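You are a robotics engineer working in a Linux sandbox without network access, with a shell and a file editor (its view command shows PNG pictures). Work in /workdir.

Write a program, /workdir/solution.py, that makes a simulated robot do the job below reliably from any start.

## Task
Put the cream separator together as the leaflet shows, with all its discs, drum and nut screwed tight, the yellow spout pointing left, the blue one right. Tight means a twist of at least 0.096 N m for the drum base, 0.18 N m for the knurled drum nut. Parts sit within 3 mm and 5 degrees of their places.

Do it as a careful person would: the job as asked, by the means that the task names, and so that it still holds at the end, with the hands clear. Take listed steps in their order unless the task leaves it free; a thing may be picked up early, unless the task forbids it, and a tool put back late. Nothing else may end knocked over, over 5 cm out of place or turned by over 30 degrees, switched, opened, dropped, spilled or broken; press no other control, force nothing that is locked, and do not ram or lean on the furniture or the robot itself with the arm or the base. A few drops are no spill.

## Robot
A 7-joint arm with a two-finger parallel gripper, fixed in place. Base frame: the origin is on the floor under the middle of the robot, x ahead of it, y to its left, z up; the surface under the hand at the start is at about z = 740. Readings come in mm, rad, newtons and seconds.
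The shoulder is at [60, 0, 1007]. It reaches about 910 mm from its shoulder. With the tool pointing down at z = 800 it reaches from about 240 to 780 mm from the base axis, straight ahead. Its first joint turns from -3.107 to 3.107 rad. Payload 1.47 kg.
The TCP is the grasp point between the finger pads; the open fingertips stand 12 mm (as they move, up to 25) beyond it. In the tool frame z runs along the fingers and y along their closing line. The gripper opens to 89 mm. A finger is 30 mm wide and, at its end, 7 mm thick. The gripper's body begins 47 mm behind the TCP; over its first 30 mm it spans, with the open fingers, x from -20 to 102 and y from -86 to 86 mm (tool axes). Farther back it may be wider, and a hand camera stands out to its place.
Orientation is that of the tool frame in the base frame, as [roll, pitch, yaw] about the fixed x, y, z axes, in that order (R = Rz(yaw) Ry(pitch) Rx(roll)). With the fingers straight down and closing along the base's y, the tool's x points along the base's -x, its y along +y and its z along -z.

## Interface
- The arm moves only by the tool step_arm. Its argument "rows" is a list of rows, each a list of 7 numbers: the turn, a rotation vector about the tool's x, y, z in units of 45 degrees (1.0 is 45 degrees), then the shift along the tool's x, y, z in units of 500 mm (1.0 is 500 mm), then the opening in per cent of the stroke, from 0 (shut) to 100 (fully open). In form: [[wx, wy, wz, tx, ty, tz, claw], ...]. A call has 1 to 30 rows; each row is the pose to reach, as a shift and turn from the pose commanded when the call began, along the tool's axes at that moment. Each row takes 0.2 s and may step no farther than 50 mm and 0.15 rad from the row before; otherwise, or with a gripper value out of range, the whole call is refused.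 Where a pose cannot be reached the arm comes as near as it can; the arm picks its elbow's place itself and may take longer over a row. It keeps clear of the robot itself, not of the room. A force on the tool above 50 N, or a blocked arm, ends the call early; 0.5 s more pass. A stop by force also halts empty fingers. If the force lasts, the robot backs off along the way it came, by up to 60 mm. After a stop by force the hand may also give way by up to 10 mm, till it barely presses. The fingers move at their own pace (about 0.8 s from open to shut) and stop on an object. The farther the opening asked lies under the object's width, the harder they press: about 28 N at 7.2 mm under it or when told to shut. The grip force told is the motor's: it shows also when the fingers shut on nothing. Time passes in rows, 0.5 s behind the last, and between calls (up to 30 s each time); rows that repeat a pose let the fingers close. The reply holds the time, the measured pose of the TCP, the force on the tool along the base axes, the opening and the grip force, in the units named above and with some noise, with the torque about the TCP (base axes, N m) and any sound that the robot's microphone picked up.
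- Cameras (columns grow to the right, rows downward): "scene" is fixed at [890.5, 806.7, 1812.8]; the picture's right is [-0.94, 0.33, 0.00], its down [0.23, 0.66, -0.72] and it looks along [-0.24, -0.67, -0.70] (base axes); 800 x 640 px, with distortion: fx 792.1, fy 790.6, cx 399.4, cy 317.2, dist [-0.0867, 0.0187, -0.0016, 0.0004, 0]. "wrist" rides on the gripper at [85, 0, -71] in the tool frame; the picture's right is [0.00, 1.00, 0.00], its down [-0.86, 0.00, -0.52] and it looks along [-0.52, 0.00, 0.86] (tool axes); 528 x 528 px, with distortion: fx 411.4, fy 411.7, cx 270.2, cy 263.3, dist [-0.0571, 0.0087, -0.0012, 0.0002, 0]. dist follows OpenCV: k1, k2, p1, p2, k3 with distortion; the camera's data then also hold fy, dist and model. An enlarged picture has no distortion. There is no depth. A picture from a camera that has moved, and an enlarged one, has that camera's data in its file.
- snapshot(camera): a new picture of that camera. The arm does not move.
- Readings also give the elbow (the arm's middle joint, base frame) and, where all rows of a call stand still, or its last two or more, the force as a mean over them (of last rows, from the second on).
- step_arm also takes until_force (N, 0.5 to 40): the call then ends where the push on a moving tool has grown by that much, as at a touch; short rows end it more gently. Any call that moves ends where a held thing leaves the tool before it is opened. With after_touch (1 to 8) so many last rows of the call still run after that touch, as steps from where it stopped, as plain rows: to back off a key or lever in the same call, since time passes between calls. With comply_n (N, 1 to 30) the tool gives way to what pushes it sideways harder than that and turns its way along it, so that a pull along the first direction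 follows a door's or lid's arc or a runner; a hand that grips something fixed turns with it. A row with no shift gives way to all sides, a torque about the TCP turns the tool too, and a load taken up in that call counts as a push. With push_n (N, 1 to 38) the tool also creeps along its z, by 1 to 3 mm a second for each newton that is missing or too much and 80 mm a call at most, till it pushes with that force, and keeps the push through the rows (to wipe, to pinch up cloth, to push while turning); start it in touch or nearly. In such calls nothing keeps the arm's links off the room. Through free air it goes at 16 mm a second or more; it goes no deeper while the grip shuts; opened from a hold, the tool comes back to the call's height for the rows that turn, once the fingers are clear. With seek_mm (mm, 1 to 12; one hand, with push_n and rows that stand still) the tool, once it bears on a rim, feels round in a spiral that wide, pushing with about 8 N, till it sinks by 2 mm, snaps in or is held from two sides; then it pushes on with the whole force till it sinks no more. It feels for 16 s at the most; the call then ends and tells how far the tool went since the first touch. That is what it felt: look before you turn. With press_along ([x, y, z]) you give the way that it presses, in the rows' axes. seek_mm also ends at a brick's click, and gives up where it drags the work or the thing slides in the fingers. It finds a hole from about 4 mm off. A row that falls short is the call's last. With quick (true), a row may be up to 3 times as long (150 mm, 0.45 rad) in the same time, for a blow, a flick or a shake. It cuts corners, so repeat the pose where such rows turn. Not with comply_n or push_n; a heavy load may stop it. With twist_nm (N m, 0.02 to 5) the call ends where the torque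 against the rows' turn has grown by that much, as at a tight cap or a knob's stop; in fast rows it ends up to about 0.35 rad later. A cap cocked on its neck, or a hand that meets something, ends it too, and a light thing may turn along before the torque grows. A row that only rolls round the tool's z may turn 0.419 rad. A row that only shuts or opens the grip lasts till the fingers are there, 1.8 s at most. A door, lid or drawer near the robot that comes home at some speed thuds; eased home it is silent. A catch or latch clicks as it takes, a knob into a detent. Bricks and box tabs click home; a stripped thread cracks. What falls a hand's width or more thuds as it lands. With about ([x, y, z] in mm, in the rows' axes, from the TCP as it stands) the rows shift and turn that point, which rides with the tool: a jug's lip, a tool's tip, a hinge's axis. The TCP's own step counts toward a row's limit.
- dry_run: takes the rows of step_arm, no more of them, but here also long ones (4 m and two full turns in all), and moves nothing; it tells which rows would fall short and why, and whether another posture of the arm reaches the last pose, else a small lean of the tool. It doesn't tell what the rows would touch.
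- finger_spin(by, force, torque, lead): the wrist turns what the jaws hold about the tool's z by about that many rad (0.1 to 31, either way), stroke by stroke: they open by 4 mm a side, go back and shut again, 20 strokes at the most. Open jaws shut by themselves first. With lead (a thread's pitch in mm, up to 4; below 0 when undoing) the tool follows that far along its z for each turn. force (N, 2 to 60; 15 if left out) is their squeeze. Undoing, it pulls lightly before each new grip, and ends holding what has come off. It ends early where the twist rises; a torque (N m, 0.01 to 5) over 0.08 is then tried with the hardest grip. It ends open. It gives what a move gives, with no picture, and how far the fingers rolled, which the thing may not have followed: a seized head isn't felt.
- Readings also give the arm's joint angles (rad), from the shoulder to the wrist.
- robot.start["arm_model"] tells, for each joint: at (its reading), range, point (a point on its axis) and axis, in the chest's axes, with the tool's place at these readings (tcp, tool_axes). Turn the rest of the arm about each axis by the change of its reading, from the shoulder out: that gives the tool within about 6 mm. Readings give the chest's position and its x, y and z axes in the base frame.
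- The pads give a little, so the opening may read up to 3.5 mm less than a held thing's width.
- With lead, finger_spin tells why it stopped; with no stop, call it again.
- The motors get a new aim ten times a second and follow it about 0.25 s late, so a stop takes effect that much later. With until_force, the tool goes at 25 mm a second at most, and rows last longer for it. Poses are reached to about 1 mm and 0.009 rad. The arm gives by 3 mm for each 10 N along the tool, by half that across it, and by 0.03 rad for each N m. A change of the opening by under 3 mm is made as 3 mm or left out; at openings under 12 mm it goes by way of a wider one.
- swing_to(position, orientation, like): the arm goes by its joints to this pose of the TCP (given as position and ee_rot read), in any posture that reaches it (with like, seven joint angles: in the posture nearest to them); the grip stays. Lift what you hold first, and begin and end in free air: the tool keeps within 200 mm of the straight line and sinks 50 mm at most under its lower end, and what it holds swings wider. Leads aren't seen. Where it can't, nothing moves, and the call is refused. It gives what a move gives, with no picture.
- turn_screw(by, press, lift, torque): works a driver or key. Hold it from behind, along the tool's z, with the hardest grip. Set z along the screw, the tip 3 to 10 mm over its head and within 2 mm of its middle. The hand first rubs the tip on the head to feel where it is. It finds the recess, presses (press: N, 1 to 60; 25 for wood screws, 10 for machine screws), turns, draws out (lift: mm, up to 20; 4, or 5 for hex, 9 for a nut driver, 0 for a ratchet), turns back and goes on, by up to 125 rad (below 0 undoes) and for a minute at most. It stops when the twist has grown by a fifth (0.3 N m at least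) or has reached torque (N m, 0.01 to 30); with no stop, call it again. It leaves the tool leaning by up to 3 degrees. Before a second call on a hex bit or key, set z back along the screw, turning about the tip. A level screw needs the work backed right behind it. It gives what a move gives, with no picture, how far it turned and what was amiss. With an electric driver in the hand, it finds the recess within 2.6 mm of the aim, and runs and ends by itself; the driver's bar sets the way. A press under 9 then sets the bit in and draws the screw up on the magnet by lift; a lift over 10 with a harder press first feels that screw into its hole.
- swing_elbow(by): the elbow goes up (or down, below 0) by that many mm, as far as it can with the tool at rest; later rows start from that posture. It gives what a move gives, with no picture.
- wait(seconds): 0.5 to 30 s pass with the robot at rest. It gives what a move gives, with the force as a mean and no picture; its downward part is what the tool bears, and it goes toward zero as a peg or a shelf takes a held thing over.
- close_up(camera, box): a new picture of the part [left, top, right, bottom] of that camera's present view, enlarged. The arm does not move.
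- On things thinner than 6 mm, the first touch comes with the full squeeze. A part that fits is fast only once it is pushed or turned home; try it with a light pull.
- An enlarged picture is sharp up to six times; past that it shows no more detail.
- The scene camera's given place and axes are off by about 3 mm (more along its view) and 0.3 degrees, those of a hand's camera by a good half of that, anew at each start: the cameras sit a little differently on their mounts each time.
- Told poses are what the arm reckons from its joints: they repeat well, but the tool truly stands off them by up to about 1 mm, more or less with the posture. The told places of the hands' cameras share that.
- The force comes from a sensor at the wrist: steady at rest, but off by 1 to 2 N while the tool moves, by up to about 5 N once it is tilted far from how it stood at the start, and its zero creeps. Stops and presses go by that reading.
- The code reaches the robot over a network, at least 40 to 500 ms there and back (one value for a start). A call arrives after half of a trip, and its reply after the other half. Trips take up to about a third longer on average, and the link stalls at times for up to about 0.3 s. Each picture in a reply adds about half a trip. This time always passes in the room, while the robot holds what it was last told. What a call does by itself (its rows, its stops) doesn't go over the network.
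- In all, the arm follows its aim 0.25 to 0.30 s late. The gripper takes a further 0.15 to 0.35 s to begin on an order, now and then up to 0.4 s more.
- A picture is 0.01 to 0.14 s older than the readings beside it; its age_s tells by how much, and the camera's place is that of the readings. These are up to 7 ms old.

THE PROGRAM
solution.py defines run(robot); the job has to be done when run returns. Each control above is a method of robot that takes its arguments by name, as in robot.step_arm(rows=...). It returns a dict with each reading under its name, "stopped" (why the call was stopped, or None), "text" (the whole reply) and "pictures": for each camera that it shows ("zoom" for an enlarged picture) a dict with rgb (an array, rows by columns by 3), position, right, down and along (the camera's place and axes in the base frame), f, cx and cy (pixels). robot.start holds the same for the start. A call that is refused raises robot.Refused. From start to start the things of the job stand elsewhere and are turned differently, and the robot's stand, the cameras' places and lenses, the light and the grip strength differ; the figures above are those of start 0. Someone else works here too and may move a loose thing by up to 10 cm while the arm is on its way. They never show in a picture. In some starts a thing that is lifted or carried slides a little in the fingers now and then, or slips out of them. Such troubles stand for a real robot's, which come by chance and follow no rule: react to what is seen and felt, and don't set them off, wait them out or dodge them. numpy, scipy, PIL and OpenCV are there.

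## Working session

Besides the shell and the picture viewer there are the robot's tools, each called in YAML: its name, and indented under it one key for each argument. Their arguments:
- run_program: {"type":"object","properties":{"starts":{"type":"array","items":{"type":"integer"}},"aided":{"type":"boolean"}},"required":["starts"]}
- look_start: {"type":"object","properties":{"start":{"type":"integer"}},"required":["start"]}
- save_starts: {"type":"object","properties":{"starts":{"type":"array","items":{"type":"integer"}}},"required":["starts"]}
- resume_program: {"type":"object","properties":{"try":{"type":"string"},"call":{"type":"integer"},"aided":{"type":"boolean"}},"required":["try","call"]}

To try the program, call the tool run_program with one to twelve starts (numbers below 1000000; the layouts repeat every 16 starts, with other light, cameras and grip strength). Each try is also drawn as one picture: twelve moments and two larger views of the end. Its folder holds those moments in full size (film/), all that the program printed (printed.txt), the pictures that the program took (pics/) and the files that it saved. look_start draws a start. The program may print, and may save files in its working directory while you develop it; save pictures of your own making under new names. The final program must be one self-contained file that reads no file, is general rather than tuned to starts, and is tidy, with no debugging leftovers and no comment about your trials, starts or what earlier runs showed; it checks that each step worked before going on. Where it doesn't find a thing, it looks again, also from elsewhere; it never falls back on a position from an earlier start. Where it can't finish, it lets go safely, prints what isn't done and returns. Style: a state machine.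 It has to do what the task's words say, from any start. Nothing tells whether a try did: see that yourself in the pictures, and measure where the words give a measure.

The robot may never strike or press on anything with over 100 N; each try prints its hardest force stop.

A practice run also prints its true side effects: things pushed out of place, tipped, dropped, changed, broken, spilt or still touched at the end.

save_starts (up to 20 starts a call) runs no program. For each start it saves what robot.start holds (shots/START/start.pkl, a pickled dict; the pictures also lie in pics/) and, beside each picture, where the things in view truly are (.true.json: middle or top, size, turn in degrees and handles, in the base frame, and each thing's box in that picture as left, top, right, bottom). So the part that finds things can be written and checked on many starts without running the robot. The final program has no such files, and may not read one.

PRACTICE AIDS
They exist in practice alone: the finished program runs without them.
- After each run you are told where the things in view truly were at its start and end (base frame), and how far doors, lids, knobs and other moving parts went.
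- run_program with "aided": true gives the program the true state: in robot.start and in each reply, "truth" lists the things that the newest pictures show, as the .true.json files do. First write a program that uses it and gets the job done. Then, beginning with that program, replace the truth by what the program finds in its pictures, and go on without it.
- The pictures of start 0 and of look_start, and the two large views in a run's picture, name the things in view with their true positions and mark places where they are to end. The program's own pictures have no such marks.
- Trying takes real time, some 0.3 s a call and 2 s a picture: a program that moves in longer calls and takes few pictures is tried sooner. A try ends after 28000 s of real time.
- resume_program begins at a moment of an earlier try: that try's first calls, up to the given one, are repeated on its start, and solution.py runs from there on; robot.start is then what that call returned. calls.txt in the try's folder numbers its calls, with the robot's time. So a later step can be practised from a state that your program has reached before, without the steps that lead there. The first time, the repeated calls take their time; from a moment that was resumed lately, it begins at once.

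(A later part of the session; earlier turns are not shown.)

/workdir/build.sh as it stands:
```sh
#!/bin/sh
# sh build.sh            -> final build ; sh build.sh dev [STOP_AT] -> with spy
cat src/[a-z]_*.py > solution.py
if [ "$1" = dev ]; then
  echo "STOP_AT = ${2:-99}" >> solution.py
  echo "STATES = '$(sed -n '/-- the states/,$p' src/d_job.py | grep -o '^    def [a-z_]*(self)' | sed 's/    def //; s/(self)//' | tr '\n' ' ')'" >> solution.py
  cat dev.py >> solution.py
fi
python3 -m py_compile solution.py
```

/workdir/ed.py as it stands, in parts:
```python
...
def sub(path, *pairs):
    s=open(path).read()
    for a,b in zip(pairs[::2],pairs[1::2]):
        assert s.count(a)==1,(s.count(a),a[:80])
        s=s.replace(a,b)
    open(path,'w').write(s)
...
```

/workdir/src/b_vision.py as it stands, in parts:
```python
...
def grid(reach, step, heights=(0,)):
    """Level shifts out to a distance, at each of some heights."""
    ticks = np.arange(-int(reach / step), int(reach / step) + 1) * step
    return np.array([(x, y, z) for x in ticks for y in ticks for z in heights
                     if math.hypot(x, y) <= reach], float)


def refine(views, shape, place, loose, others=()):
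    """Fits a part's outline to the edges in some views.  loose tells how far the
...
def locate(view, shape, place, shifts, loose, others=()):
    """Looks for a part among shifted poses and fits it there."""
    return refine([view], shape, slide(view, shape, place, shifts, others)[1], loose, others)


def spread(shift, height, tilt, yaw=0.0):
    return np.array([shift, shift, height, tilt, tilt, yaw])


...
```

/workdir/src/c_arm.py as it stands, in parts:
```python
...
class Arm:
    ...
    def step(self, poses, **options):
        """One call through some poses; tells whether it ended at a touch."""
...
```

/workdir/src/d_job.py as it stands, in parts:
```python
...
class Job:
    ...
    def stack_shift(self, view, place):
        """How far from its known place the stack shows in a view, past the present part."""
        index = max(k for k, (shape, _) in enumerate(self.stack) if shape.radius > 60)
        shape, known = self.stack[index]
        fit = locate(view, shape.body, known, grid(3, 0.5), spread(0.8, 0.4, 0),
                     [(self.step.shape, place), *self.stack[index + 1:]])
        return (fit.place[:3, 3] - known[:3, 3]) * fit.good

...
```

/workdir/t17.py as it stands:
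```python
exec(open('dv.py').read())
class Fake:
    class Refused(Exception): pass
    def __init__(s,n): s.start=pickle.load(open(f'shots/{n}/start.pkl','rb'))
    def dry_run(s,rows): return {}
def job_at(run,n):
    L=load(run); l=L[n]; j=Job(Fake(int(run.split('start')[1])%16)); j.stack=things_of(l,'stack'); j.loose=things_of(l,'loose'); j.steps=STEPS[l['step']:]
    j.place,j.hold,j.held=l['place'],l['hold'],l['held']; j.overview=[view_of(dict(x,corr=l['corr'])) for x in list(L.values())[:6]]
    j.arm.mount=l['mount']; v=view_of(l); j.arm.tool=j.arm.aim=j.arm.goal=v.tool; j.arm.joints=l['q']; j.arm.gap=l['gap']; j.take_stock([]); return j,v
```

```bash
cd /workdir; sed -n '521,$p' src/d_job.py
```

```text
            raise Setback("the housing is not where it was seen")
        arm.opening = 0.0
        touch = pose(downward(way), rim - 64.5 * level(way) + finger_reach(0) * UP)
        self.travel(raised(touch, 12))
        arm.settle(raised(touch, 5))
        if not arm.lower(touch[2, 3] - 6, 3.0, stride=1.0):
            raise Setback("the fingers missed the housing's rim")
        height = arm.tool[2, 3] - finger_reach(0)
        arm.rise(40)
        arm.correction, housing = calibrate(fits, height)
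        self.stack = [(HOUSING, housing)]
        for view in self.overview:
            view.camera = view.told @ arm.correction
        self.take_stock(self.overview)
        return self.count_parts

    def count_parts(self):
        """Looks from elsewhere while parts are unaccounted for, so as to run into none."""
        for radius, ways in SURVEYS[1:]:
            if len(self.loose) < len(self.steps):
                self.overview = self.look_round(radius, ways)
                self.take_stock(self.overview)
        return self.choose

    def choose(self):
        """Picks the next part of the leaflet."""
        self.place = None
        if not self.steps:
            return self.finish
        options = [thing for thing in self.loose if thing[0] is self.step.shape]
        if not options:
            return self.search
        self.straighten()
        options.sort(key=lambda option: apart(option[1], self.housing))
        thing = options[self.setbacks % len(options)]
        self.loose = [other for other in self.loose if other is not thing]
        self.place = thing[1]
        return self.approach

    def search(self):
        """Looks for the present part: first where it was lost, then all over the table."""
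        def found():
            return any(shape is self.step.shape for shape, _ in self.loose)

        self.straighten()
        if self.place is not None:
            self.arm.opening = STROKE
            radius, way = bearing(self.place)[:2]
            self.travel(self.lookout(np.clip(radius - 30, 330, 600), way, 450))
            self.take_stock([self.arm.look()])
        for radius, ways in SURVEYS:
            if not found():
                self.overview = self.look_round(radius, ways)
                self.take_stock(self.overview)
        if not found():
            self.place = self.seat()
            raise Setback("it is not on the table")
        return self.choose

    def approach(self):
        """Plans a hold and looks at the part from above it."""
        self.arm.opening = self.step.grip.opening
        self.hold, planned = self.plan(), self.place
        self.travel(self.hover(planned @ self.hold), (self.step.shape, planned))
        self.sight(14)
        if differ(self.place, planned, 7, 0.1):
            self.hold = self.plan()
        return self.take

    def take(self):
        """Sets the fingers about the part, grips it and lifts it a little."""
        arm, grip = self.arm, self.step.grip
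        self.travel(self.over(self.place @ self.hold), (self.step.shape, self.place))
        self.sight(4)
        tool = self.place @ self.hold
        arm.settle(self.over(tool))
        arm.lower(tool[2, 3], 3.5, stride=4.0)
        if arm.tool[2, 3] > tool[2, 3] + 3.5:
            self.failed_grips.append(tool[:3, :3])
            raise Setback("the fingers met something on the way down")
        aimed = self.place
        self.sight(3)
        if apart(self.place, aimed) > (2.5 if lean(aimed) < 1 else 5):
            raise Setback("it has shifted")
        arm.grip(grip.width if grip.inside else 0.0)
        if abs(arm.gap - grip.width) > 3.5:
            self.failed_grips.append(tool[:3, :3])
            raise Setback("the fingers did not get hold of it")
        self.hold, self.held = inverse(aimed) @ arm.tool, True
        if not grip.inside:
            self.hold[:3, 3] -= self.hold[:3, 1] * (inverse(tool) @ arm.tool)[1, 3]
        arm.rise(30, 10.0)
        return self.weigh_up

    def weigh_up(self):
        """Sees how the part sits in the fingers, and so where it can go."""
        return self.put_on if self.sight_held(self.arm.look()) else self.set_down

    def set_down(self):
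        """Stands the part on a free spot, to take it afresh."""
        arm, shape = self.arm, self.step.shape
        place = self.destination(self.room(), arm.aim, self.hold, self.rests)
        if place is None:
            raise Setback("there is no room to stand it")
        self.travel(raised(place @ self.hold, 35))
        self.sight_held(arm.look())
        lowest = apply(arm.tool @ inverse(self.hold), shape.hull)[:, 2].min()
        if not arm.lower(arm.tool[2, 3] - lowest + TABLE - 10, 3.5, stride=3.0):
            raise Setback("it did not reach the table")
        foot = (arm.tool @ inverse(self.hold))[:3, 3]
        self.back_off()
        self.place = pose(None, [*foot[:2], self.housing[2, 3]])
        self.setbacks += 1
        return self.search

    def put_on(self):
        """Carries the part over the stack, lines it up and lowers it into place."""
        arm, step = self.arm, self.step
        seat = self.destination(self.room(), arm.aim, self.hold, self.seats)
        if seat is None:
            return self.set_down
        above = self.stack_top + 12 - seat[2, 3]
        self.travel(raised(seat @ self.hold, above))
        view = arm.look()
        if not self.sight_held(view):
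            return self.set_down
        shift = self.stack_shift(view, view.tool @ inverse(self.hold))
        self.place = shifted(seat, shift * [1, 1, 0])
        tool = self.place @ self.hold
        entered = tool[2, 3] + step.entered - step.seat
        arm.settle(raised(tool, above))
        if arm.tool[2, 3] > entered + 14 and arm.lower(entered + 9, step.push):
            raise Setback("something is in its way")
        for shift in FEELS:
            arm.settle(shifted(tool, shift + (entered + 8 - tool[2, 3]) * UP))
            arm.lower(max(tool[2, 3] - 3, entered - 12), step.push, stride=2.0)
            if arm.tool[2, 3] < entered:
                break
        else:
            raise Setback("it does not go in")
        if step.torque:
            return self.screw
        if arm.tool[2, 3] > tool[2, 3] + 2 and not step.press:
            arm.lower(tool[2, 3] - 3, step.push, stride=4.0, comply_n=2.0)
        self.back_off()
        return self.press if step.shape is RING else self.check

    def screw(self):
        """Turns the part down its thread till it is tight."""
        arm, step, grip = self.arm, self.step, self.step.grip
        self.held = False
        arm.grip(grip.width + 10)
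        if differ(arm.tool, pose(arm.tool[:3, :3], self.place[:3, 3]), grip.height + 50, math.inf):
            self.travel(pose(downward(azimuth(self.place[:3, 3])),
                             self.place[:3, 3] + (grip.height + grip.reach) * UP))
        for _ in range(6):
            arm.settle(pose(downward(heading(arm.tool[:3, 0])),
                            [*self.place[:2, 3], arm.tool[2, 3]]))
            if arm.spin(by=31.0, force=20.0, torque=step.torque, lead=1.5):
                self.back_off()
                return self.check
            if arm.gap < grip.width:
                break
        raise Setback("it does not screw tight")

    def check(self):
        """Looks whether the part sits in its place, and picks a remedy if it does not."""
        shape, amiss = self.step.shape, None
        self.arm.opening, self.place = STROKE, self.seat()
        self.straighten()
        for tool in self.check_poses():
            self.travel(tool, (shape, self.place))
            done, seen = self.sight_seated(self.arm.look())
            for _ in range(done):
                self.stack.append((shape, self.seat()))
                self.steps.pop(0)
            if done:
                self.failed_grips, self.setbacks, self.presses = [], 0, 0
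                return self.choose
            if seen is not None:
                amiss, confirmed = seen, amiss is not None
                if confirmed:
                    break
        print(f"{shape.name}: it does not sit in its place")
        self.setbacks += 1
        if self.step.press and self.presses < 2:
            return self.press
        if amiss is None or shape is DISC:
            self.presses = 0
            return self.search
        self.place = amiss
        return self.nudge if shape is RING else self.screw if self.step.torque else self.approach

    def press(self):
        """Presses a part that may hang askew from two sides in turn, so that it goes down."""
        arm, step, seat, room = self.arm, self.step, self.seat(), self.room()
        arm.opening, self.presses = step.press.opening, self.presses + 1
        self.straighten()
        above = self.stack_top + 8 - seat[2, 3] - step.press.height
        tools = [seat @ hold for _, hold in step.press.standing_holds(step.shape)]
        tools.sort(key=lambda tool: room.strain(tool, HAND_POINTS))
        for tool in (tools[0], next(tool for tool in tools
                                    if abs(tool[:3, 1] @ tools[0][:3, 1]) < 0.3)):
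            self.travel(raised(tool, above))
            shift = self.stack_shift(arm.look(), seat) * [1, 1, 0]
            arm.settle(shifted(tool, shift + above * UP))
            if not arm.lower(tool[2, 3] + 9, 4.0):
                arm.lower(tool[2, 3] - 3, step.push + 3, stride=1.5)
            proud = arm.tool[2, 3] - tool[2, 3]
            arm.rise(above)
        return self.press if proud > 2.2 and self.presses < 2 else self.check

    def nudge(self):
        """Pushes in the side of the ring that juts out, so that the other drops off the boss."""
        arm, seat, room = self.arm, self.seat(), self.room()
        arm.opening = 0.0
        out = level(heading(self.place[:3, 3] - seat[:3, 3]))
        stroke = apart(self.place, seat) + 8
        start = seat[:3, 3] + (RING.radius + stroke) * out + UP
        options = []
        for yaw, tilt in itertools.product(np.arange(-0.9, 1, 0.3), (SLANT, -SLANT)):
            turn = downward(heading(-tilt * out) + yaw, tilt)
            corner = [-math.copysign(FINGER_HALF_WIDTH, tilt), 0, finger_reach(0)]
            tool = pose(turn, start - turn @ corner)
            options.append((room.strain(raised(tool, 4), tool_points(0)) + 2 * abs(yaw), tool))
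        for tool in cheapest(options, 1):
            self.travel(raised(tool, 20))
            if not arm.lower(tool[2, 3], 3.0):
                arm.step([shifted(tool, -way * out) for way in np.linspace(1, stroke, 10)],
                         until_force=3.0)
                arm.move(tool)
            arm.rise(45)
        return self.check

    def recover(self):
        """Gets clear after a setback, and takes the step up again."""
        arm = self.arm
        if len(self.stack) < 1:
            return self.survey
        if self.backdrop is None:
            return self.calibrate
        if self.held:
            arm.rise(15)
            return self.weigh_up
        self.back_off()
        on_stack = self.place is not None and apart(self.place, self.housing) < 30
        return self.check if on_stack else self.search

    def give_up(self):
        """Lets go safely and tells what is left."""
        print("Not done:", ", ".join(step.shape.name for step in self.steps))
        if self.held:
            self.arm.lower(self.arm.tool[2, 3] - 145, 3.0)
        self.back_off()

    def finish(self):
        self.arm.opening = STROKE
        self.travel(self.lookout(400, azimuth(self.housing[:3, 3])))
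        print("The separator is put together.")


def run(robot):
    Job(robot).run()
```

```bash
cd /workdir; cat ed.py; cat t36.py; cat dev.py; cat l.sh; awk 'length>100' src/*.py
```

```text
import sys
def sub(path, *pairs):
    s=open(path).read()
    for a,b in zip(pairs[::2],pairs[1::2]):
        assert s.count(a)==1,(s.count(a),a[:80])
        s=s.replace(a,b)
    open(path,'w').write(s)
def swap(path, start, end, new):
    s=open(path).read(); assert s.count(start)==1,(s.count(start),start); i=s.index(start); j=s.index(end,i+len(start)) if end else len(s)
    open(path,'w').write(s[:i]+new+s[j:])
G,V,A,J='src/a_geom.py','src/b_vision.py','src/c_arm.py','src/d_job.py'
# stack_shift: locate against plain refine; colour match of the part in approach/take/check views
exec(open('/workdir/t17.py').read())
for run in sys.argv[1:]:
    L=load(run); o=[]; low=[]; j,_=job_at(run,max(L))
    for n,l in L.items():
        if l['state'] not in('put_on','check','approach','take'): continue
        j.stack=things_of(l,'stack'); j.steps=STEPS[l['step']:]; v=view_of(l); sh,p=part_of(l,v)
        if l['state'] in('put_on','check'):
            a=j.stack_shift(v,p); k=max(k for k,(s,_) in enumerate(j.stack) if s.radius>60); s,known=j.stack[k]
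            f=refine([v],s.body,known,spread(.8,.4,0),[(sh,p),*j.stack[k+1:]]); b=(f.place[:3,3]-known[:3,3])*f.good
            if norm(a[:2]-b[:2])>.5: o.append('#%d %s/%s new %s old %s s%.2f v%.2f'%(n,l['state'][:3],sh.name[-5:],a[:2].round(1),b[:2].round(1),f.support,f.shown))
        if l['state']!='put_on':
            f=locate(v,sh,p,grid(8,1),looseness(sh,p),j.stack)
            if f.support>.6 and f.shown>.3:
                c=v.colour_match(sh,f.place,j.stack)
                if c<.55: low.append('%s/%s %.2f'%(l['state'][:3],sh.name[-5:],c))
    print(run[2]+run[9:].rjust(3),'; '.join(o),'| LOW',*low,flush=True)


# ---- DEV SPY
import pickle, time, functools
np.set_printoptions(precision=1, suppress=True, linewidth=200)
_out = open('out.txt', 'w'); _log = []; _S = dict(clock=0, n=0, truth=None, job=None)
_TN = {'rubber ring':'rubber ring','disc cone':'disc cone','steel disc':'separator disc','brass disc':'brass disc','drum cover':'drum cover','blue spout':'milk spout','yellow spout':'cream spout','float chamber':'float chamber','float':'float','bowl':'separator bowl','milk tap':'milk tap','drum base':'drum base','drum nut':'knurled drum nut'}
def say(*a): print('%5.0f' % _S['clock'], *a, file=_out, flush=True)
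class _Spy:
    def __init__(s, r): s.r = r; s.start = r.start; s.Refused = r.Refused
    def __getattr__(s, name):
        f = getattr(s.r, name)
        def g(**kw):
            _S['n'] += 1
            r = f(**kw)
            _S['clock'] = r.get('clock', _S['clock'])
            if name == 'snapshot':
                _S['truth'] = r.get('truth'); _S['pic'] = r['pictures'].get('wrist')
            if name == 'dry_run' and r.get('would fall short'): say('   dry', r['would fall short'][:110])
            if name == 'finger_spin': say('   spin', r['position'], r.get('fingers rolled'), r['stopped'], r['finger_gap'])
            if name == 'swing_to': say('   swing', r['joint angles'])
            if 'sound' in r.get('text', ''): say('   SOUND', [l for l in r['text'].split('\n') if 'sound' in l])
            if name == 'step_arm' and any('out of reach' in k for k in r): say('   OUT OF REACH', r['joint angles'])
            if 'contact_force' in r: _S['F'] = np.array(r['contact_force'])
            return r
        return g
def _wrap(cls, name, after):
    f = getattr(cls, name)
    @functools.wraps(f)
    def g(self, *a, **k):
        r = f(self, *a, **k); after(self, r, a, k); return r
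    setattr(cls, name, g)
def _looked(arm, view, a, k):
    j = _S['job']; view.number = _S['n']
    _log.append(dict(n=_S['n'], pic={x: y for x, y in _S['pic'].items() if x != 'rgb'}, gap=arm.gap, tool=arm.tool, mount=arm.mount, corr=arm.correction, state=_S.get('state'), step=len(STEPS) - len(j.steps), place=j.place, hold=j.hold, held=j.held, truth=_S['truth'], q=arm.joints,
                     stack=[(s.name, p) for s, p in j.stack], loose=[(s.name, p) for s, p in j.loose]))
    pickle.dump(_log, open('log.pkl', 'wb'))
_wrap(Arm, 'look', _looked)
def _lowered(arm, touched, a, k):
    j = _S['job']
    z = (arm.tool @ inverse(j.hold))[2, 3] - j.housing[2, 3] if j.hold is not None else arm.tool[2, 3]
    say('   lower', 'TOUCH' if touched else 'free', 'z %.1f' % z, 'F', _S['F'])
_wrap(Arm, 'lower', _lowered)
_res = open('res.txt', 'w')
def _stepped(arm, r, a, k):
    m = a[0][-1]; print(_S['n'], len(a[0]), list(k), np.round(arm.tool[:3, 3] - m[:3, 3], 2).tolist(), np.round(1000 * rotvec(arm.tool[:3, :3] @ m[:3, :3].T)).tolist(), file=_res, flush=True)
_wrap(Arm, 'step', _stepped)
_wrap(Arm, 'grip', lambda arm, r, a, k: say('   grip', a, arm.gap))
_wrap(Job, 'stack_shift', lambda j, r, a, k: say('   stack shift', r))
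def _planned(j, hold, a, k):
    b = bearing(j.place @ hold); say('   plan r %.0f swivel %.2f tilt %.2f' % (b[0], b[3], b[5]))
_wrap(Job, 'plan', _planned)
_wrap(Job, 'take_stock', lambda j, r, a, k: say('   stock', len(j.loose), 'of', len(j.steps)))
_refine = refine
def refine(views, shape, place, loose, others=()):
    fit = _refine(views, shape, place, loose, others)
    if _S.get('state') in ('search', 'survey') or (_S.get('state') == 'calibrate' and shape is not HOUSING): return fit
    j = _S['job']; t = ''
    ref = place
    if _S['state'] == 'check': ref = j.seat()
    elif j.held and shape is j.step.shape: ref = views[0].tool @ inverse(j.hold)
    elif shape is j.step.shape and j.place is not None: ref = j.place
    T = [x for x in _S['truth'] or [] if x['name'] == _TN.get(shape.name)]
    if T and not shape.keyed:
        c = apply(fit.place, shape.top / 2 * UP); x = min(T, key=lambda x: norm(np.array(x['centre']) - c)); t = 'true %s tilt %s' % (np.array(x['centre']) - c, x['tilt'])
    say('   fit #%d %s%s s%.2f v%.2f d%s lean %.1f rot %.1f' % (views[0].number, shape.name.split()[-1], '*' * (len(views) - 1), fit.support, fit.shown, fit.place[:3, 3] - ref[:3, 3], math.degrees(lean(fit.place)), math.degrees(norm(rotvec(fit.place[:3, :3] @ ref[:3, :3].T)))), t)
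    return fit
_calibrate = calibrate
def calibrate(fits, h):
    c, p = _calibrate(fits, h); say('   calib rim %.1f' % h, c[:3, 3], rotvec(c[:3, :3]) * 1000, 'housing', p[:3, 3], 'yaw %.1f' % math.degrees(heading(p[:3, 0]))); return c, p
def _state(name):
    f = getattr(Job, name)
    @functools.wraps(f)
    def g(self):
        _S['state'] = name
        if name == 'choose' and len(STEPS) - len(self.steps) >= STOP_AT: return None
        say(name.upper(), self.step.shape.name, '#%d' % _S['n'], 'q', self.arm.joints if name in ('choose', 'recover') else '')
        try: return f(self)
        except Exception as e:
            say('!!', type(e).__name__, e); raise
    setattr(Job, name, g)
for _n in STATES.split(): _state(_n)
def run(robot):
    j = _S['job'] = Job(_Spy(robot)); j.run(); say('END')
if 'RESUME' in globals():
    def run(robot):
        r, n, state, until = RESUME; spy = _Spy(robot); now = robot.start
        spy.start = pickle.load(open('/workdir/shots/%s/start.pkl' % r.split('start')[1], 'rb'))
        j = _S['job'] = Job(spy); spy.start = now; _S['n'] = n
        L = pickle.load(open('/workdir/runs/%s/log.pkl' % r, 'rb')); l = min((x for x in L if x['n'] >= n), key=lambda x: x['n'])
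        SH = {s.shape.name: s.shape for s in STEPS}; SH['housing'] = HOUSING
        j.stack = [(SH[a], p) for a, p in l['stack']]; j.loose = [(SH[a], p) for a, p in l['loose']]; j.steps = STEPS[l['step']:]
        j.place, j.hold, j.held = l['place'], l['hold'], l['held']; j.arm.correction = l['corr']
        from PIL import Image; import glob, os
        F = sorted(glob.glob('/workdir/runs/%s/pics/*_wrist.png' % r), key=lambda f: int(os.path.basename(f).split('_')[0])); F = F[len(F) - len(L):]
        j.overview = [View(dict(x['pic'], rgb=np.array(Image.open(f).convert('RGB'))), x['tool'], x['mount'], l['corr'], x['gap']) for x, f in zip(L[:6], F)]
        j.take_stock([]); j.arm.read(spy.wait(seconds=0.5)); j.arm.opening = 0.0 if j.held else j.arm.gap
        global STOP_AT; STOP_AT = until
        j.survey = getattr(j, state); j.run(); say('END')
#!/bin/sh
# sh l.sh RUN FROM TO  (times in s)
awk -v a=${2:-0} -v b=${3:-99999} '$1>=a && $1<=b' runs/$1*/out.txt | grep -v "CHOOSE\|WEIGH_UP\|^ *[0-9]* TAKE" | sed 's/  */ /g; s/ q $//; s/\[ /[/g; s/the twist at.*for/TIGHT/' | awk '{k=$0; sub(/^ ?[0-9]+ /,"",k); if (k!=p) print; p=k}' | cut -c1-${4:-130}
```

```bash
cd /workdir; python3 - <<'E'
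from ed import *
sub(J,'''        fit = locate(view, shape.body, known, grid(3, 0.5), spread(0.8, 0.4, 0),
                     [(self.step.shape, place), *self.stack[index + 1:]])
''','''        loose, others = spread(0.8, 0.4, 0), [(self.step.shape, place), *self.stack[index + 1:]]
        near = refine([view], shape.body, known, loose, others)
        wide = locate(view, shape.body, known, grid(3, 0.5), loose, others)
        fit = wide if wide.shown > 0.35 or wide.support > near.support + 0.15 else near
''')
E
sh build.sh; awk 'length>100' src/*.py; ls runs | tail -20; time python3 t36.py $(ls runs | grep ^025) 2>&1 | cut -c1-700
```

```text
023_start3
023_start4
024_start10
024_start11
024_start2
024_start3
024_start6
024_start7
024_start8
024_start9
025_start16
025_start17
025_start20
025_start21
025_start24
025_start28
025_start29
025_start30
025_start31
027_start30
5 16 #709 put/k tap new [ 0.4 -2.7] old [-0. -0.] s0.47 v0.80 | LOW
5 17 #749 che/k tap new [-1.4 -2.9] old [0.1 0.3] s0.56 v0.98 | LOW
5 20  | LOW
5 21  | LOW tak/ disc 0.47 tak/ disc 0.54
5 24 #742 put/amber new [1.3 0.2] old [0.6 0.8] s0.54 v0.17; #841 put/k tap new [ 3.2 -0.7] old [0. 0.] s0.39 v0.79 | LOW
5 28  | LOW
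5 29  | LOW tak/ disc 0.54
5 30 #180 put/ ring new [-2.6  0.6] old [-0. -0.] s0.33 v0.38 | LOW
5 31  | LOW
real	1m10.040s
user	1m8.985s
sys	0m0.702s
```

```bash
cd /workdir; sh build.sh dev
```

```text
(no output)
```

run_program:
  starts: [36,46,32,33,34,35,38,39]
  aided: true

```text
start 36: the program ran to its end; ended at 1465 s after 744 calls; force stops 0; side effects: none; picture: runs/028_start36/film.png
truly, at the start (base frame, mm): rubber ring middle [398.0, -85.0, 748.0], turned -107.0 degrees; disc cone middle [460.0, 228.0, 773.0], turned -121.0 degrees; separator disc middle [341.0, 343.0, 752.0], turned -87.0 degrees; separator disc middle [375.0, 485.0, 752.0], turned 67.0 degrees; separator disc middle [339.0, 630.0, 752.0], turned 55.0 degrees; separator disc middle [468.0, 349.0, 752.0], turned -99.0 degrees; separator disc middle [506.0, 444.0, 752.0], turned 41.0 degrees; separator disc middle [560.0, 593.0, 752.0], turned 117.0 degrees; separator disc middle [596.0, 320.0, 752.0], turned -102.0 degrees; brass disc middle [617.0, 495.0, 758.0], turned 80.0 degrees; drum cover middle [368.0, 72.0, 778.0], turned -42.0 degrees; milk spout middle [547.0, -159.0, 764.0], turned -90.0 degrees; cream spout middle [717.0, -184.0, 760.0], turned 102.0 degrees; float chamber middle [421.0, -389.0, 767.0], turned 145.0 degrees; float middle [332.0, -230.0, 754.0], turned -88.0 degrees; separator bowl middle [713.0, 146.0, 791.0], turned -97.0 degrees
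truly, at the end (base frame, mm): milk spout middle [549.0, 50.0, 869.0], turned -90.0 degrees; cream spout middle [549.0, 130.0, 907.0], turned 90.0 degrees; float chamber middle [549.0, 90.0, 948.0], turned -154.0 degrees; separator bowl middle [549.0, 91.0, 1019.0], turned -99.0 degrees; milk tap middle [549.0, 91.0, 1036.0], turned -43.0 degrees
rubber ring: it is no longer where it was seen
steel disc: it does not sit in its place
The separator is put together.

start 46: the program ran to its end; ended at 1426 s after 770 calls; force stops 0; side effects: none; picture: runs/028_start46/film.png
truly, at the start (base frame, mm): rubber ring middle [358.0, -212.0, 751.0], turned -87.0 degrees; disc cone middle [375.0, -314.0, 773.0], turned -43.0 degrees; separator disc middle [349.0, 122.0, 752.0], turned -62.0 degrees; separator disc middle [346.0, 265.0, 752.0], turned 71.0 degrees; separator disc middle [331.0, 401.0, 752.0], turned 79.0 degrees; separator disc middle [563.0, 87.0, 752.0], turned -123.0 degrees; separator disc middle [452.0, 307.0, 752.0], turned -80.0 degrees; separator disc middle [517.0, 450.0, 752.0], turned -116.0 degrees; separator disc middle [458.0, 143.0, 752.0], turned -175.0 degrees; brass disc middle [554.0, 321.0, 758.0], turned -66.0 degrees; drum cover middle [415.0, -114.0, 778.0], turned -89.0 degrees; milk spout middle [537.0, -345.0, 764.0], turned -90.0 degrees; cream spout middle [717.0, -249.0, 760.0], turned 100.0 degrees; float chamber middle [346.0, -536.0, 767.0], turned -135.0 degrees; float middle [496.0, -526.0, 754.0], turned 128.0 degrees; separator bowl middle [845.0, 190.0, 791.0], turned -108.0 degrees
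truly, at the end (base frame, mm): milk spout middle [549.0, -100.0, 869.0], turned -90.0 degrees; cream spout middle [548.0, -19.0, 907.0], turned 90.0 degrees; float chamber middle [547.0, -58.0, 948.0], turned -76.0 degrees; separator bowl middle [547.0, -59.0, 1019.0], turned -91.0 degrees; milk tap middle [548.0, -59.0, 1036.0], turned -45.0 degrees
rubber ring: stopped in row 3: the held thing left the tool; the commanded pose is now the measured one
steel disc: it is no longer where it was seen
The separator is put together.

start 32: the program ran to its end; ended at 1435 s after 763 calls; force stops 0; side effects: none; picture: runs/028_start32/film.png
truly, at the start (base frame, mm): rubber ring middle [193.0, -267.0, 752.0], turned -135.0 degrees; disc cone middle [331.0, -177.0, 773.0], turned -128.0 degrees; separator disc middle [456.0, 42.0, 752.0], turned -145.0 degrees; separator disc middle [536.0, 87.0, 752.0], turned -138.0 degrees; separator disc middle [670.0, 223.0, 752.0], turned -102.0 degrees; separator disc middle [485.0, -184.0, 752.0], turned -97.0 degrees; separator disc middle [687.0, 18.0, 752.0], turned -36.0 degrees; separator disc middle [814.0, 75.0, 752.0], turned -81.0 degrees; separator disc middle [557.0, -59.0, 752.0], turned 8.0 degrees; brass disc middle [829.0, -69.0, 758.0], turned -132.0 degrees; drum cover middle [546.0, -385.0, 778.0], turned 102.0 degrees; milk spout middle [246.0, -440.0, 764.0], turned -139.0 degrees; cream spout middle [407.0, -558.0, 760.0], turned -148.0 degrees; float chamber middle [-7.0, -539.0, 767.0], turned -7.0 degrees; float middle [51.0, -396.0, 754.0], turned -148.0 degrees; separator bowl middle [785.0, -238.0, 791.0], turned 44.0 degrees
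truly, at the end (base frame, mm): milk spout middle [388.0, -318.0, 869.0], turned -135.0 degrees; cream spout middle [446.0, -261.0, 907.0], turned 45.0 degrees; float chamber middle [417.0, -289.0, 948.0], turned 53.0 degrees; separator bowl middle [416.0, -288.0, 1019.0], turned 16.0 degrees; milk tap middle [416.0, -289.0, 1036.0], turned -90.0 degrees
steel disc: it does not sit in its place
The separator is put together.

start 33: the program ran to its end; ended at 1192 s after 713 calls; force stops 0; side effects: none; picture: runs/028_start33/film.png
truly, at the start (base frame, mm): rubber ring middle [434.0, -336.0, 742.0], turned -125.0 degrees; disc cone middle [411.0, -51.0, 773.0], turned -145.0 degrees; separator disc middle [404.0, 158.0, 752.0], turned 126.0 degrees; separator disc middle [394.0, 264.0, 752.0], turned 68.0 degrees; separator disc middle [425.0, 409.0, 752.0], turned -179.0 degrees; separator disc middle [537.0, 161.0, 752.0], turned -92.0 degrees; separator disc middle [533.0, 268.0, 752.0], turned -76.0 degrees; separator disc middle [553.0, 412.0, 752.0], turned 146.0 degrees; separator disc middle [521.0, 33.0, 752.0], turned -114.0 degrees; brass disc middle [632.0, 221.0, 758.0], turned -173.0 degrees; drum cover middle [453.0, -154.0, 778.0], turned -92.0 degrees; milk spout middle [596.0, -335.0, 764.0], turned -100.0 degrees; cream spout middle [775.0, -336.0, 760.0], turned -96.0 degrees; float chamber middle [393.0, -581.0, 767.0], turned 108.0 degrees; float middle [540.0, -625.0, 754.0], turned 88.0 degrees; separator bowl middle [728.0, 60.0, 791.0], turned 1.0 degrees
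truly, at the end (base frame, mm): milk spout middle [599.0, -151.0, 869.0], turned -90.0 degrees; cream spout middle [599.0, -70.0, 907.0], turned 90.0 degrees; float chamber middle [599.0, -110.0, 948.0], turned 153.0 degrees; separator bowl middle [599.0, -111.0, 1019.0], turned -12.0 degrees; milk tap middle [599.0, -111.0, 1036.0], turned -60.0 degrees
disc cone: it is no longer where it was seen
The separator is put together.

start 34: the program ran to its end; ended at 907 s after 460 calls; force stops 0; side effects: none; picture: runs/028_start34/film.png
truly, at the start (base frame, mm): rubber ring middle [425.0, -114.0, 752.0], turned -95.0 degrees; disc cone middle [546.0, 159.0, 773.0], turned -58.0 degrees; separator disc middle [422.0, 307.0, 752.0], turned 21.0 degrees; separator disc middle [428.0, 416.0, 752.0], turned -15.0 degrees; separator disc middle [405.0, 533.0, 752.0], turned 69.0 degrees; separator disc middle [516.0, 319.0, 752.0], turned -82.0 degrees; separator disc middle [556.0, 439.0, 752.0], turned -112.0 degrees; separator disc middle [595.0, 590.0, 752.0], turned 59.0 degrees; separator disc middle [640.0, 193.0, 752.0], turned 1.0 degrees; brass disc middle [657.0, 379.0, 758.0], turned -161.0 degrees; drum cover middle [426.0, -13.0, 778.0], turned 13.0 degrees; milk spout middle [588.0, -163.0, 764.0], turned -95.0 degrees; cream spout middle [768.0, -204.0, 760.0], turned -95.0 degrees; float chamber middle [459.0, -462.0, 767.0], turned -170.0 degrees; float middle [432.0, -321.0, 754.0], turned -108.0 degrees; separator bowl middle [844.0, 309.0, 791.0], turned -171.0 degrees
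truly, at the end (base frame, mm): rubber ring middle [545.0, -128.0, 788.0], turned 172.0 degrees; disc cone middle [546.0, 159.0, 773.0], turned -58.0 degrees; separator disc middle [422.0, 307.0, 752.0], turned 21.0 degrees; separator disc middle [428.0, 416.0, 752.0], turned -15.0 degrees; separator disc middle [405.0, 533.0, 752.0], turned 69.0 degrees; separator disc middle [516.0, 319.0, 752.0], turned -82.0 degrees; separator disc middle [556.0, 439.0, 752.0], turned -112.0 degrees; separator disc middle [595.0, 590.0, 752.0], turned 59.0 degrees; separator disc middle [640.0, 193.0, 752.0], turned 1.0 degrees; brass disc middle [657.0, 379.0, 758.0], turned -161.0 degrees; drum cover middle [426.0, -13.0, 778.0], turned 13.0 degrees; milk spout middle [588.0, -163.0, 764.0], turned -95.0 degrees; cream spout middle [768.0, -204.0, 760.0], turned -95.0 degrees; float chamber middle [459.0, -462.0, 767.0], turned -170.0 degrees; float middle [432.0, -321.0, 754.0], turned -108.0 degrees; separator bowl middle [844.0, 309.0, 791.0], turned -171.0 degrees
rubber ring: stopped in row 10: the held thing left the tool; the commanded pose is now the measured one
rubber ring: it is not in the fingers
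rubber ring: it is not on the table
rubber ring: it does not sit in its place
rubber ring: it does not sit in its place
rubber ring: it does not sit in its place
rubber ring: it is not on the table
rubber ring: it does not sit in its place
rubber ring: it does not sit in its place
Not done: rubber ring, disc cone, steel disc, steel disc, steel disc, steel disc, steel disc, steel disc, steel disc, brass disc, drum cover, drum nut, blue spout, yellow spout, float chamber, float, bowl, milk tap

start 35: the program ran to its end; ended at 1402 s after 760 calls; force stops 0; side effects: none; picture: runs/028_start35/film.png
truly, at the start (base frame, mm): rubber ring middle [390.0, -117.0, 752.0], turned -90.0 degrees; disc cone middle [380.0, 132.0, 773.0], turned 163.0 degrees; separator disc middle [333.0, 317.0, 752.0], turned 163.0 degrees; separator disc middle [332.0, 402.0, 752.0], turned 91.0 degrees; separator disc middle [376.0, 507.0, 752.0], turned 18.0 degrees; separator disc middle [499.0, 167.0, 752.0], turned -121.0 degrees; separator disc middle [435.0, 306.0, 752.0], turned 37.0 degrees; separator disc middle [500.0, 500.0, 752.0], turned 17.0 degrees; separator disc middle [553.0, 267.0, 752.0], turned -97.0 degrees; brass disc middle [540.0, 384.0, 758.0], turned -93.0 degrees; drum cover middle [688.0, 80.0, 778.0], turned 163.0 degrees; milk spout middle [536.0, -246.0, 764.0], turned -87.0 degrees; cream spout middle [707.0, -234.0, 760.0], turned -92.0 degrees; float chamber middle [440.0, -473.0, 767.0], turned -163.0 degrees; float middle [357.0, -299.0, 754.0], turned -100.0 degrees; separator bowl middle [753.0, 320.0, 791.0], turned 43.0 degrees
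truly, at the end (base frame, mm): milk spout middle [549.0, 0.0, 869.0], turned -90.0 degrees; cream spout middle [549.0, 80.0, 907.0], turned 90.0 degrees; float chamber middle [549.0, 39.0, 948.0], turned -118.0 degrees; separator bowl middle [549.0, 39.0, 1019.0], turned 14.0 degrees; milk tap middle [549.0, 38.0, 1036.0], turned -60.0 degrees
The separator is put together.

start 38: the program ran to its end; ended at 1410 s after 758 calls; force stops 0; side effects: none; picture: runs/028_start38/film.png
truly, at the start (base frame, mm): rubber ring middle [341.0, -168.0, 752.0], turned -91.0 degrees; disc cone middle [283.0, 39.0, 773.0], turned -101.0 degrees; separator disc middle [314.0, 157.0, 752.0], turned -51.0 degrees; separator disc middle [303.0, 288.0, 752.0], turned -11.0 degrees; separator disc middle [306.0, 389.0, 752.0], turned -80.0 degrees; separator disc middle [418.0, 257.0, 752.0], turned -82.0 degrees; separator disc middle [417.0, 351.0, 752.0], turned 26.0 degrees; separator disc middle [596.0, 131.0, 752.0], turned -116.0 degrees; brass disc middle [553.0, 357.0, 758.0], turned 28.0 degrees; drum cover middle [326.0, -71.0, 778.0], turned -84.0 degrees; milk spout middle [473.0, -223.0, 764.0], turned -95.0 degrees; cream spout middle [653.0, -319.0, 760.0], turned -94.0 degrees; float chamber middle [425.0, -459.0, 767.0], turned -154.0 degrees; float middle [265.0, -427.0, 754.0], turned 150.0 degrees; separator bowl middle [794.0, 174.0, 791.0], turned -144.0 degrees; milk tap middle [548.0, -455.0, 805.0], turned -90.0 degrees
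truly, at the end (base frame, mm): milk spout middle [499.0, -50.0, 869.0], turned -90.0 degrees; cream spout middle [499.0, 30.0, 907.0], turned 90.0 degrees; float chamber middle [499.0, -10.0, 948.0], turned -109.0 degrees; separator bowl middle [499.0, -10.0, 1019.0], turned -176.0 degrees; milk tap middle [500.0, -10.0, 1036.0], turned -45.0 degrees
steel disc: it does not sit in its place
The separator is put together.

start 39: the program ran to its end; ended at 1252 s after 721 calls; force stops 0; side effects: none; picture: runs/028_start39/film.png
truly, at the start (base frame, mm): rubber ring middle [370.0, -116.0, 752.0], turned -92.0 degrees; disc cone middle [378.0, 90.0, 773.0], turned -90.0 degrees; separator disc middle [343.0, 268.0, 752.0], turned -88.0 degrees; separator disc middle [325.0, 370.0, 752.0], turned 23.0 degrees; separator disc middle [349.0, 502.0, 752.0], turned -95.0 degrees; separator disc middle [455.0, 284.0, 752.0], turned -87.0 degrees; separator disc middle [442.0, 414.0, 752.0], turned 165.0 degrees; separator disc middle [605.0, 580.0, 752.0], turned 34.0 degrees; separator disc middle [563.0, 182.0, 752.0], turned -163.0 degrees; brass disc middle [557.0, 403.0, 758.0], turned 167.0 degrees; drum cover middle [353.0, -5.0, 778.0], turned 153.0 degrees; milk spout middle [529.0, -179.0, 764.0], turned -108.0 degrees; cream spout middle [729.0, -121.0, 760.0], turned 101.0 degrees; float chamber middle [361.0, -508.0, 767.0], turned 86.0 degrees; float middle [393.0, -351.0, 754.0], turned -86.0 degrees; separator bowl middle [762.0, 289.0, 791.0], turned 73.0 degrees
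truly, at the end (base frame, mm): milk spout middle [549.0, 0.0, 869.0], turned -90.0 degrees; cream spout middle [549.0, 80.0, 907.0], turned 90.0 degrees; float chamber middle [549.0, 41.0, 948.0], turned 146.0 degrees; separator bowl middle [549.0, 41.0, 1019.0], turned 72.0 degrees; milk tap middle [549.0, 41.0, 1036.0], turned -58.0 degrees
drum base: it is no longer where it was seen
The separator is put together.
```

```bash
cd /workdir; ls runs/028_start34; sh l.sh 028_start34 150 500 150
```

```text
calls.txt
film
film.png
log.pkl
out.txt
pics
printed.txt
res.txt
solution.py
 150 fit #74 base s0.54 v1.00 d[-0.3 -0.5 0.7] lean 108.7 rot 0.2 
 153 grip (0.0,) 15.6
 157 fit #78 base s0.65 v0.74 d[-0.2 -0.5 0.3] lean 108.1 rot 0.6 
 157 fit #78 base s0.71 v0.73 d[-0.2 -0.7 0.9] lean 108.1 rot 0.9 
 157 SET_DOWN drum base #78
 166 fit #82 base s0.37 v0.74 d[-0.9 -0.7 -0.2] lean 14.1 rot 0.7 
 166 fit #82 base s0.71 v0.74 d[-2.1 -1.1 -0.3] lean 11.6 rot 3.1 
 171 lower TOUCH z 7.6 F [0.5 -1.2 0.6]
 173 grip (36,) 36.0
 175 SEARCH drum base #85
 183 stock 19 of 19
 183 APPROACH drum base #89
 183 plan r 424 swivel 0.05 tilt 0.00
 190 fit #94 base s0.87 v1.00 d[-0.6 -0.2 0. ] lean 0.1 rot 0.1 
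 195 fit #98 base s0.88 v1.00 d[-0.2 -0.4 -0.6] lean 0.1 rot 0.0 
 201 lower free z 0.1 F [0.1 -0.3 0.2]
 202 fit #103 base s0.85 v1.00 d[-0.1 -0.2 -0.3] lean 0.1 rot 0.1 
 205 grip (0.0,) 15.6
 209 fit #107 base s0.83 v0.77 d[-0.2 -0.1 -0.2] lean 0.1 rot 0.0 
 209 PUT_ON drum base #107
 215 fit #111 base s0.82 v0.77 d[0.1 -0. -0.1] lean 0.1 rot 0.1 
 215 fit #111 housing s0.78 v0.76 d[0. 0.1 -0.4] lean 0.0 rot 0.0 
 215 stack shift [0. 0.1 -0.4]
 219 lower free z 107.9 F [-0.1 -0.1 -1.9]
 222 lower TOUCH z 94.2 F [0.4 0.2 -1.4]
 222 SCREW drum base #115
 225 grip (26.2,) 25.9
 288 spin [598.1, 39.5, 929.3] 18.5 None 25.2
 310 spin [598.1, 39.6, 929.7] 0.035 TIGHT 25.2
 312 grip (36,) 36.5
 314 CHECK drum base #122
 321 fit #126 housing s0.88 v0.84 d[-0. 0.1 -89.9] lean 0.0 rot 0.0 
 321 stack shift [-0. 0.1 0.1]
 321 fit #126 base s0.77 v1.00 d[-0.1 -0.2 0.2] lean 0.1 rot 0.1 
 321 fit #126 base s0.78 v1.00 d[-0. 0. 0.7] lean 0.2 rot 0.2 
 321 APPROACH rubber ring #126
 321 plan r 407 swivel 0.90 tilt 0.76
 330 fit #131 ring s0.84 v1.00 d[-1.4 0.3 4.1] lean 0.1 rot 2.0 true [-0.5 0.4 -0.1] tilt 0
 330 fit #131 ring s0.71 v1.00 d[-1.4 0.3 3.9] lean 0.8 rot 1.3 true [-0.5 0.3 0. ] tilt 0
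 335 fit #135 ring s0.84 v0.68 d[1. -0.1 -0.1] lean 0.4 rot 0.5 true [-1.5 0.4 0. ] tilt 0
 335 fit #135 ring s0.83 v0.68 d[1. -0.1 -0.1] lean 0.5 rot 0.5 true [-1.5 0.4 0. ] tilt 0
 339 lower TOUCH z 11.4 F [-1.1 0. -0.4]
 340 fit #139 ring s0.79 v0.67 d[0. 0.2 -0.4] lean 0.3 rot 0.3 true [-1.5 0.2 0.5] tilt 0
 343 grip (0.0,) 4.1
 347 fit #143 ring s0.76 v0.53 d[0.2 0.1 0.7] lean 1.7 rot 1.5 true [-1.8 -0. -0.2] tilt 3
 347 PUT_ON rubber ring #143
 351 !! Setback stopped in row 10: the held thing left the tool; the commanded pose is now the measured one
 351 RECOVER rubber ring #145 q [0. -0.1 -0.3 2.3 1. 0.7 -1.7]
 354 !! Setback it is not in the fingers
 354 RECOVER rubber ring #148 q [0. -0.1 -0.3 2.3 1. 0.7 -1.7]
 356 grip (14,) 13.9
 359 SEARCH rubber ring #150
 365 stock 17 of 18
 489 !! Setback it is not on the table
 489 RECOVER rubber ring #238 q [1.5 -0.4 -0.2 1.9 -0.1 0.9 0.1]
 496 grip (14,) 13.9
 498 CHECK rubber ring #240
```

View /workdir/runs/028_start34/film.png

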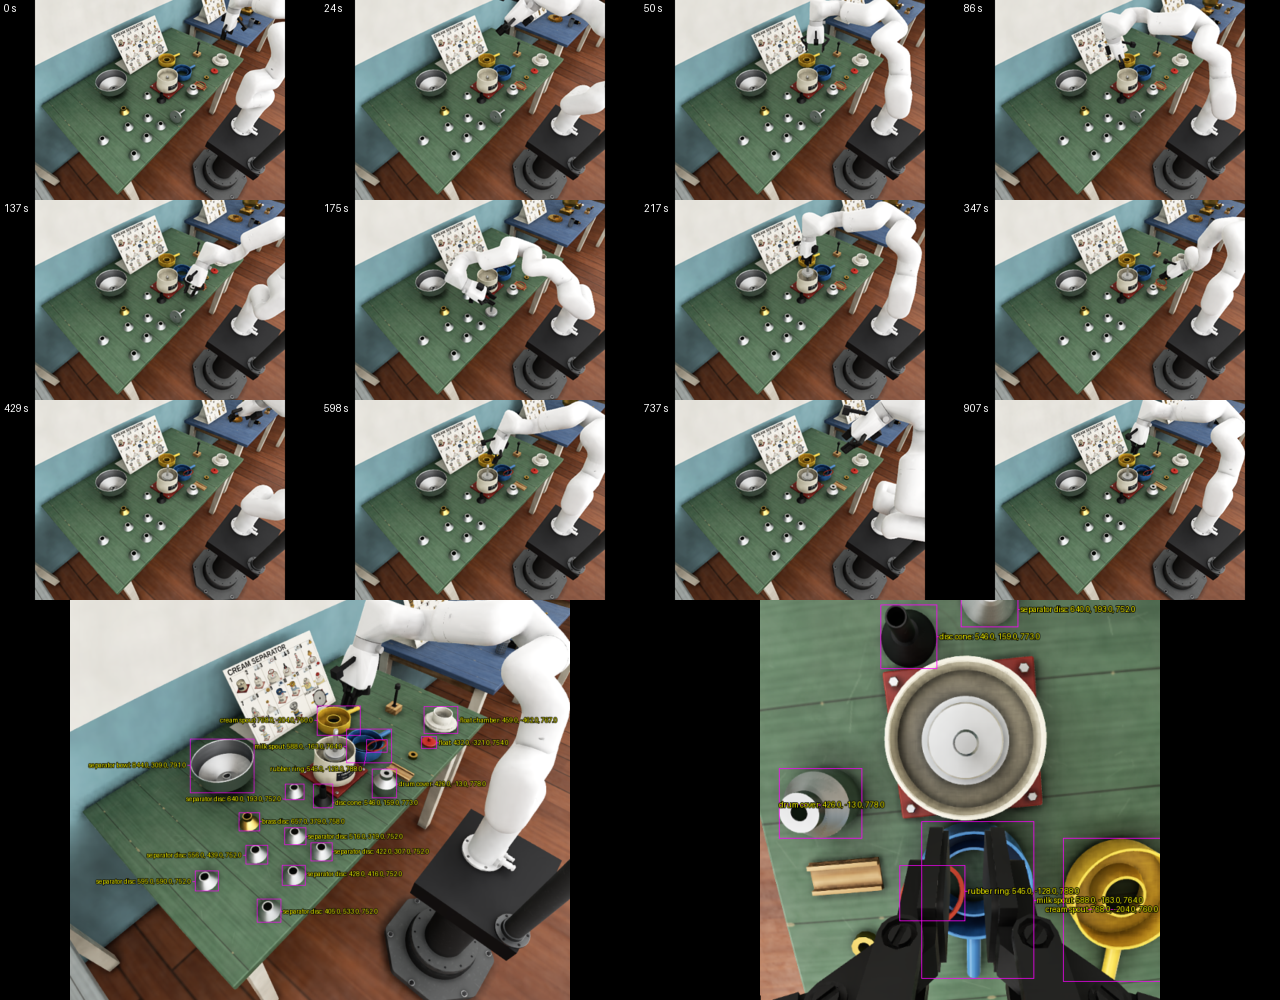

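```bash
cd /workdir; for r in runs/02[3-8]*; do if [ -f $r/out.txt ]; then echo "$r: $(grep -A1 '!! ' $r/out.txt | grep -v '^--' | sed 's/ q .*//; s/; the commanded.*//; s/Setback//; s/  */ /g; s/RECOVER/->/' | tr '\n' ' ' | cut -c1-330)"; fi; done
```

```text
runs/023_start0:  1171 !! stopped in row 6: the held thing left the tool  1171 -> float chamber #613  1174 !! it is not in the fingers  1174 -> float chamber #616 
runs/023_start1: 
runs/023_start3:  146 !! it does not show in the fingers  146 -> drum base #80  149 !! it does not show in the fingers  149 -> drum base #83  153 !! it does not show in the fingers  153 -> drum base #86  156 !! it does not show in the fingers  156 -> drum base #89  160 !! it does not show in the fingers  160 -> drum base #92  163 !! it does not 
runs/023_start4:  96 !! it is no longer where it was seen  96 -> drum base #67  947 !! stopped in row 7: the held thing left the tool  947 -> blue spout #538  950 !! it is not in the fingers  950 -> blue spout #541  972 !! it is no longer where it was seen  972 -> blue spout #557  1099 !! stopped in row 10: the held thing left the tool  1099 -> 
runs/024_start10:  1119 !! it is no longer where it was seen  1119 -> bowl #645 
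runs/024_start11: 
runs/024_start2:  1076 !! stopped in row 7: the held thing left the tool  1076 -> yellow spout #556  1079 !! it is not in the fingers  1079 -> yellow spout #559 
runs/024_start3: 
runs/024_start6:  649 !! it is no longer where it was seen  649 -> steel disc #404 
runs/024_start7:  742 !! it is no longer where it was seen  742 -> drum nut #456 
runs/024_start8:  90 !! the hand finds no room to take it  90 -> drum base #59  124 !! the hand finds no room to take it  124 -> drum base #65  169 !! the hand finds no room to take it  169 -> drum base #95  228 !! the hand finds no room to take it  228 -> drum base #125  290 !! the hand finds no room to take it  290 -> drum base #155  351 !! th
runs/024_start9:  398 !! it is no longer where it was seen  398 -> steel disc #196 
runs/025_start16:  307 !! there is no clear way  307 -> rubber ring #131 
runs/025_start17:  129 !! stopped in row 6: the held thing left the tool  129 -> drum base #77  132 !! it is not in the fingers  132 -> drum base #80  603 !! it is no longer where it was seen  603 -> steel disc #323 
runs/025_start20:  1551 !! the hand finds no room to take it  1551 -> milk tap #729  1602 !! the hand finds no room to take it  1602 -> milk tap #759  1664 !! the hand finds no room to take it  1664 -> milk tap #790  1772 !! there is no clear way  1772 -> milk tap #848  1822 !! the hand finds no room to take it  1822 -> milk tap #878  1888 !! the
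runs/025_start21: 
runs/025_start24:  286 !! it has shifted  286 -> drum base #152  649 !! it is no longer where it was seen  649 -> steel disc #326 
runs/025_start28:  1036 !! it is no longer where it was seen  1036 -> yellow spout #575 
runs/025_start29: 
runs/025_start30:  327 !! the fingers met something on the way down  327 -> rubber ring #134  358 !! the fingers met something on the way down  358 -> rubber ring #152  433 !! there is no clear way  433 -> rubber ring #197  453 !! there is no clear way  453 -> rubber ring #210  472 !! there is no clear way  472 -> rubber ring #223 
runs/025_start31:  1181 !! it is no longer where it was seen  1181 -> float #611 
runs/027_start30: 
runs/028_start32: 
runs/028_start33:  300 !! it is no longer where it was seen  300 -> disc cone #154 
runs/028_start34:  351 !! stopped in row 10: the held thing left the tool  351 -> rubber ring #145  354 !! it is not in the fingers  354 -> rubber ring #148  489 !! it is not on the table  489 -> rubber ring #238  802 !! it is not on the table  802 -> rubber ring #410 
runs/028_start35: 
runs/028_start36:  261 !! it is no longer where it was seen  261 -> rubber ring #105 
runs/028_start38: 
runs/028_start39:  104 !! it is no longer where it was seen  104 -> drum base #70 
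runs/028_start46:  328 !! stopped in row 3: the held thing left the tool  328 -> rubber ring #144  585 !! it is no longer where it was seen  585 -> steel disc #307 
```

```bash
cd /workdir; cat t17.py; cat sv.py; cat resume.sh; ls runs/028_start34/pics | head -40 | tr '\n' ' '
```

```text
exec(open('dv.py').read())
class Fake:
    class Refused(Exception): pass
    def __init__(s,n): s.start=pickle.load(open(f'shots/{n}/start.pkl','rb'))
    def dry_run(s,rows): return {}
def job_at(run,n):
    L=load(run); l=L[n]; j=Job(Fake(int(run.split('start')[1])%16)); j.stack=things_of(l,'stack'); j.loose=things_of(l,'loose'); j.steps=STEPS[l['step']:]
    j.place,j.hold,j.held=l['place'],l['hold'],l['held']; j.overview=[view_of(dict(x,corr=l['corr'])) for x in list(L.values())[:6]]
    j.arm.mount=l['mount']; v=view_of(l); j.arm.tool=j.arm.aim=j.arm.goal=v.tool; j.arm.joints=l['q']; j.arm.gap=l['gap']; j.take_stock([]); return j,v
# python3 sv.py cols scale crop run:n,n,n run:n ...
exec(open('/workdir/dv.py').read())
cols,scale,crop=int(sys.argv[1]),float(sys.argv[2]),int(sys.argv[3]); ims=[]
for a in sys.argv[4:]:
    r,ns=a.split(':'); L=load(r)
    for n in ns.split(','):
        n=min(L,key=lambda k:abs(k-int(n))); l=L[n]; v=view_of(l); t=part_of(l,v)
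        im=draw(v,[t] if t[1] is not None and not os.environ.get('RAW') else [],things_of(l,'stack') if not l['held'] else (),scale)
        if crop and t[1] is not None:
            c=np.clip(v.project(apply(t[1],t[0].top/2*UP)),crop/2,528-crop/2)*scale; h=int(crop*scale/2); x,y=c.astype(int); im=im[y-h:y+h,x-h:x+h].copy()
        cv2.putText(im,'%s %s %s'%(r,n,l['state']),(4,14),0,.5,(0,255,255),1); ims.append(im)
tile(ims,cols)
#!/bin/sh
# sh resume.sh RUN CALL STATE STOP_AT
sh build.sh dev; sed -i "s/^STOP_AT = .*/STOP_AT = 99; RESUME = ('$1', $2, '$3', $4)/" solution.py
000_scene.json 000_scene.png 000_wrist.json 000_wrist.png 006_wrist.json 006_wrist.png 011_wrist.json 011_wrist.png 016_wrist.json 016_wrist.png 021_wrist.json 021_wrist.png 026_wrist.json 026_wrist.png 031_wrist.json 031_wrist.png 040_wrist.json 040_wrist.png 045_wrist.json 045_wrist.png 050_wrist.json 050_wrist.png 055_wrist.json 055_wrist.png 060_wrist.json 060_wrist.png 065_wrist.json 065_wrist.png 070_wrist.json 070_wrist.png 084_wrist.json 084_wrist.png 088_wrist.json 088_wrist.png 093_wrist.json 093_wrist.png 097_wrist.json 097_wrist.png 103_wrist.json 103_wrist.png 
```

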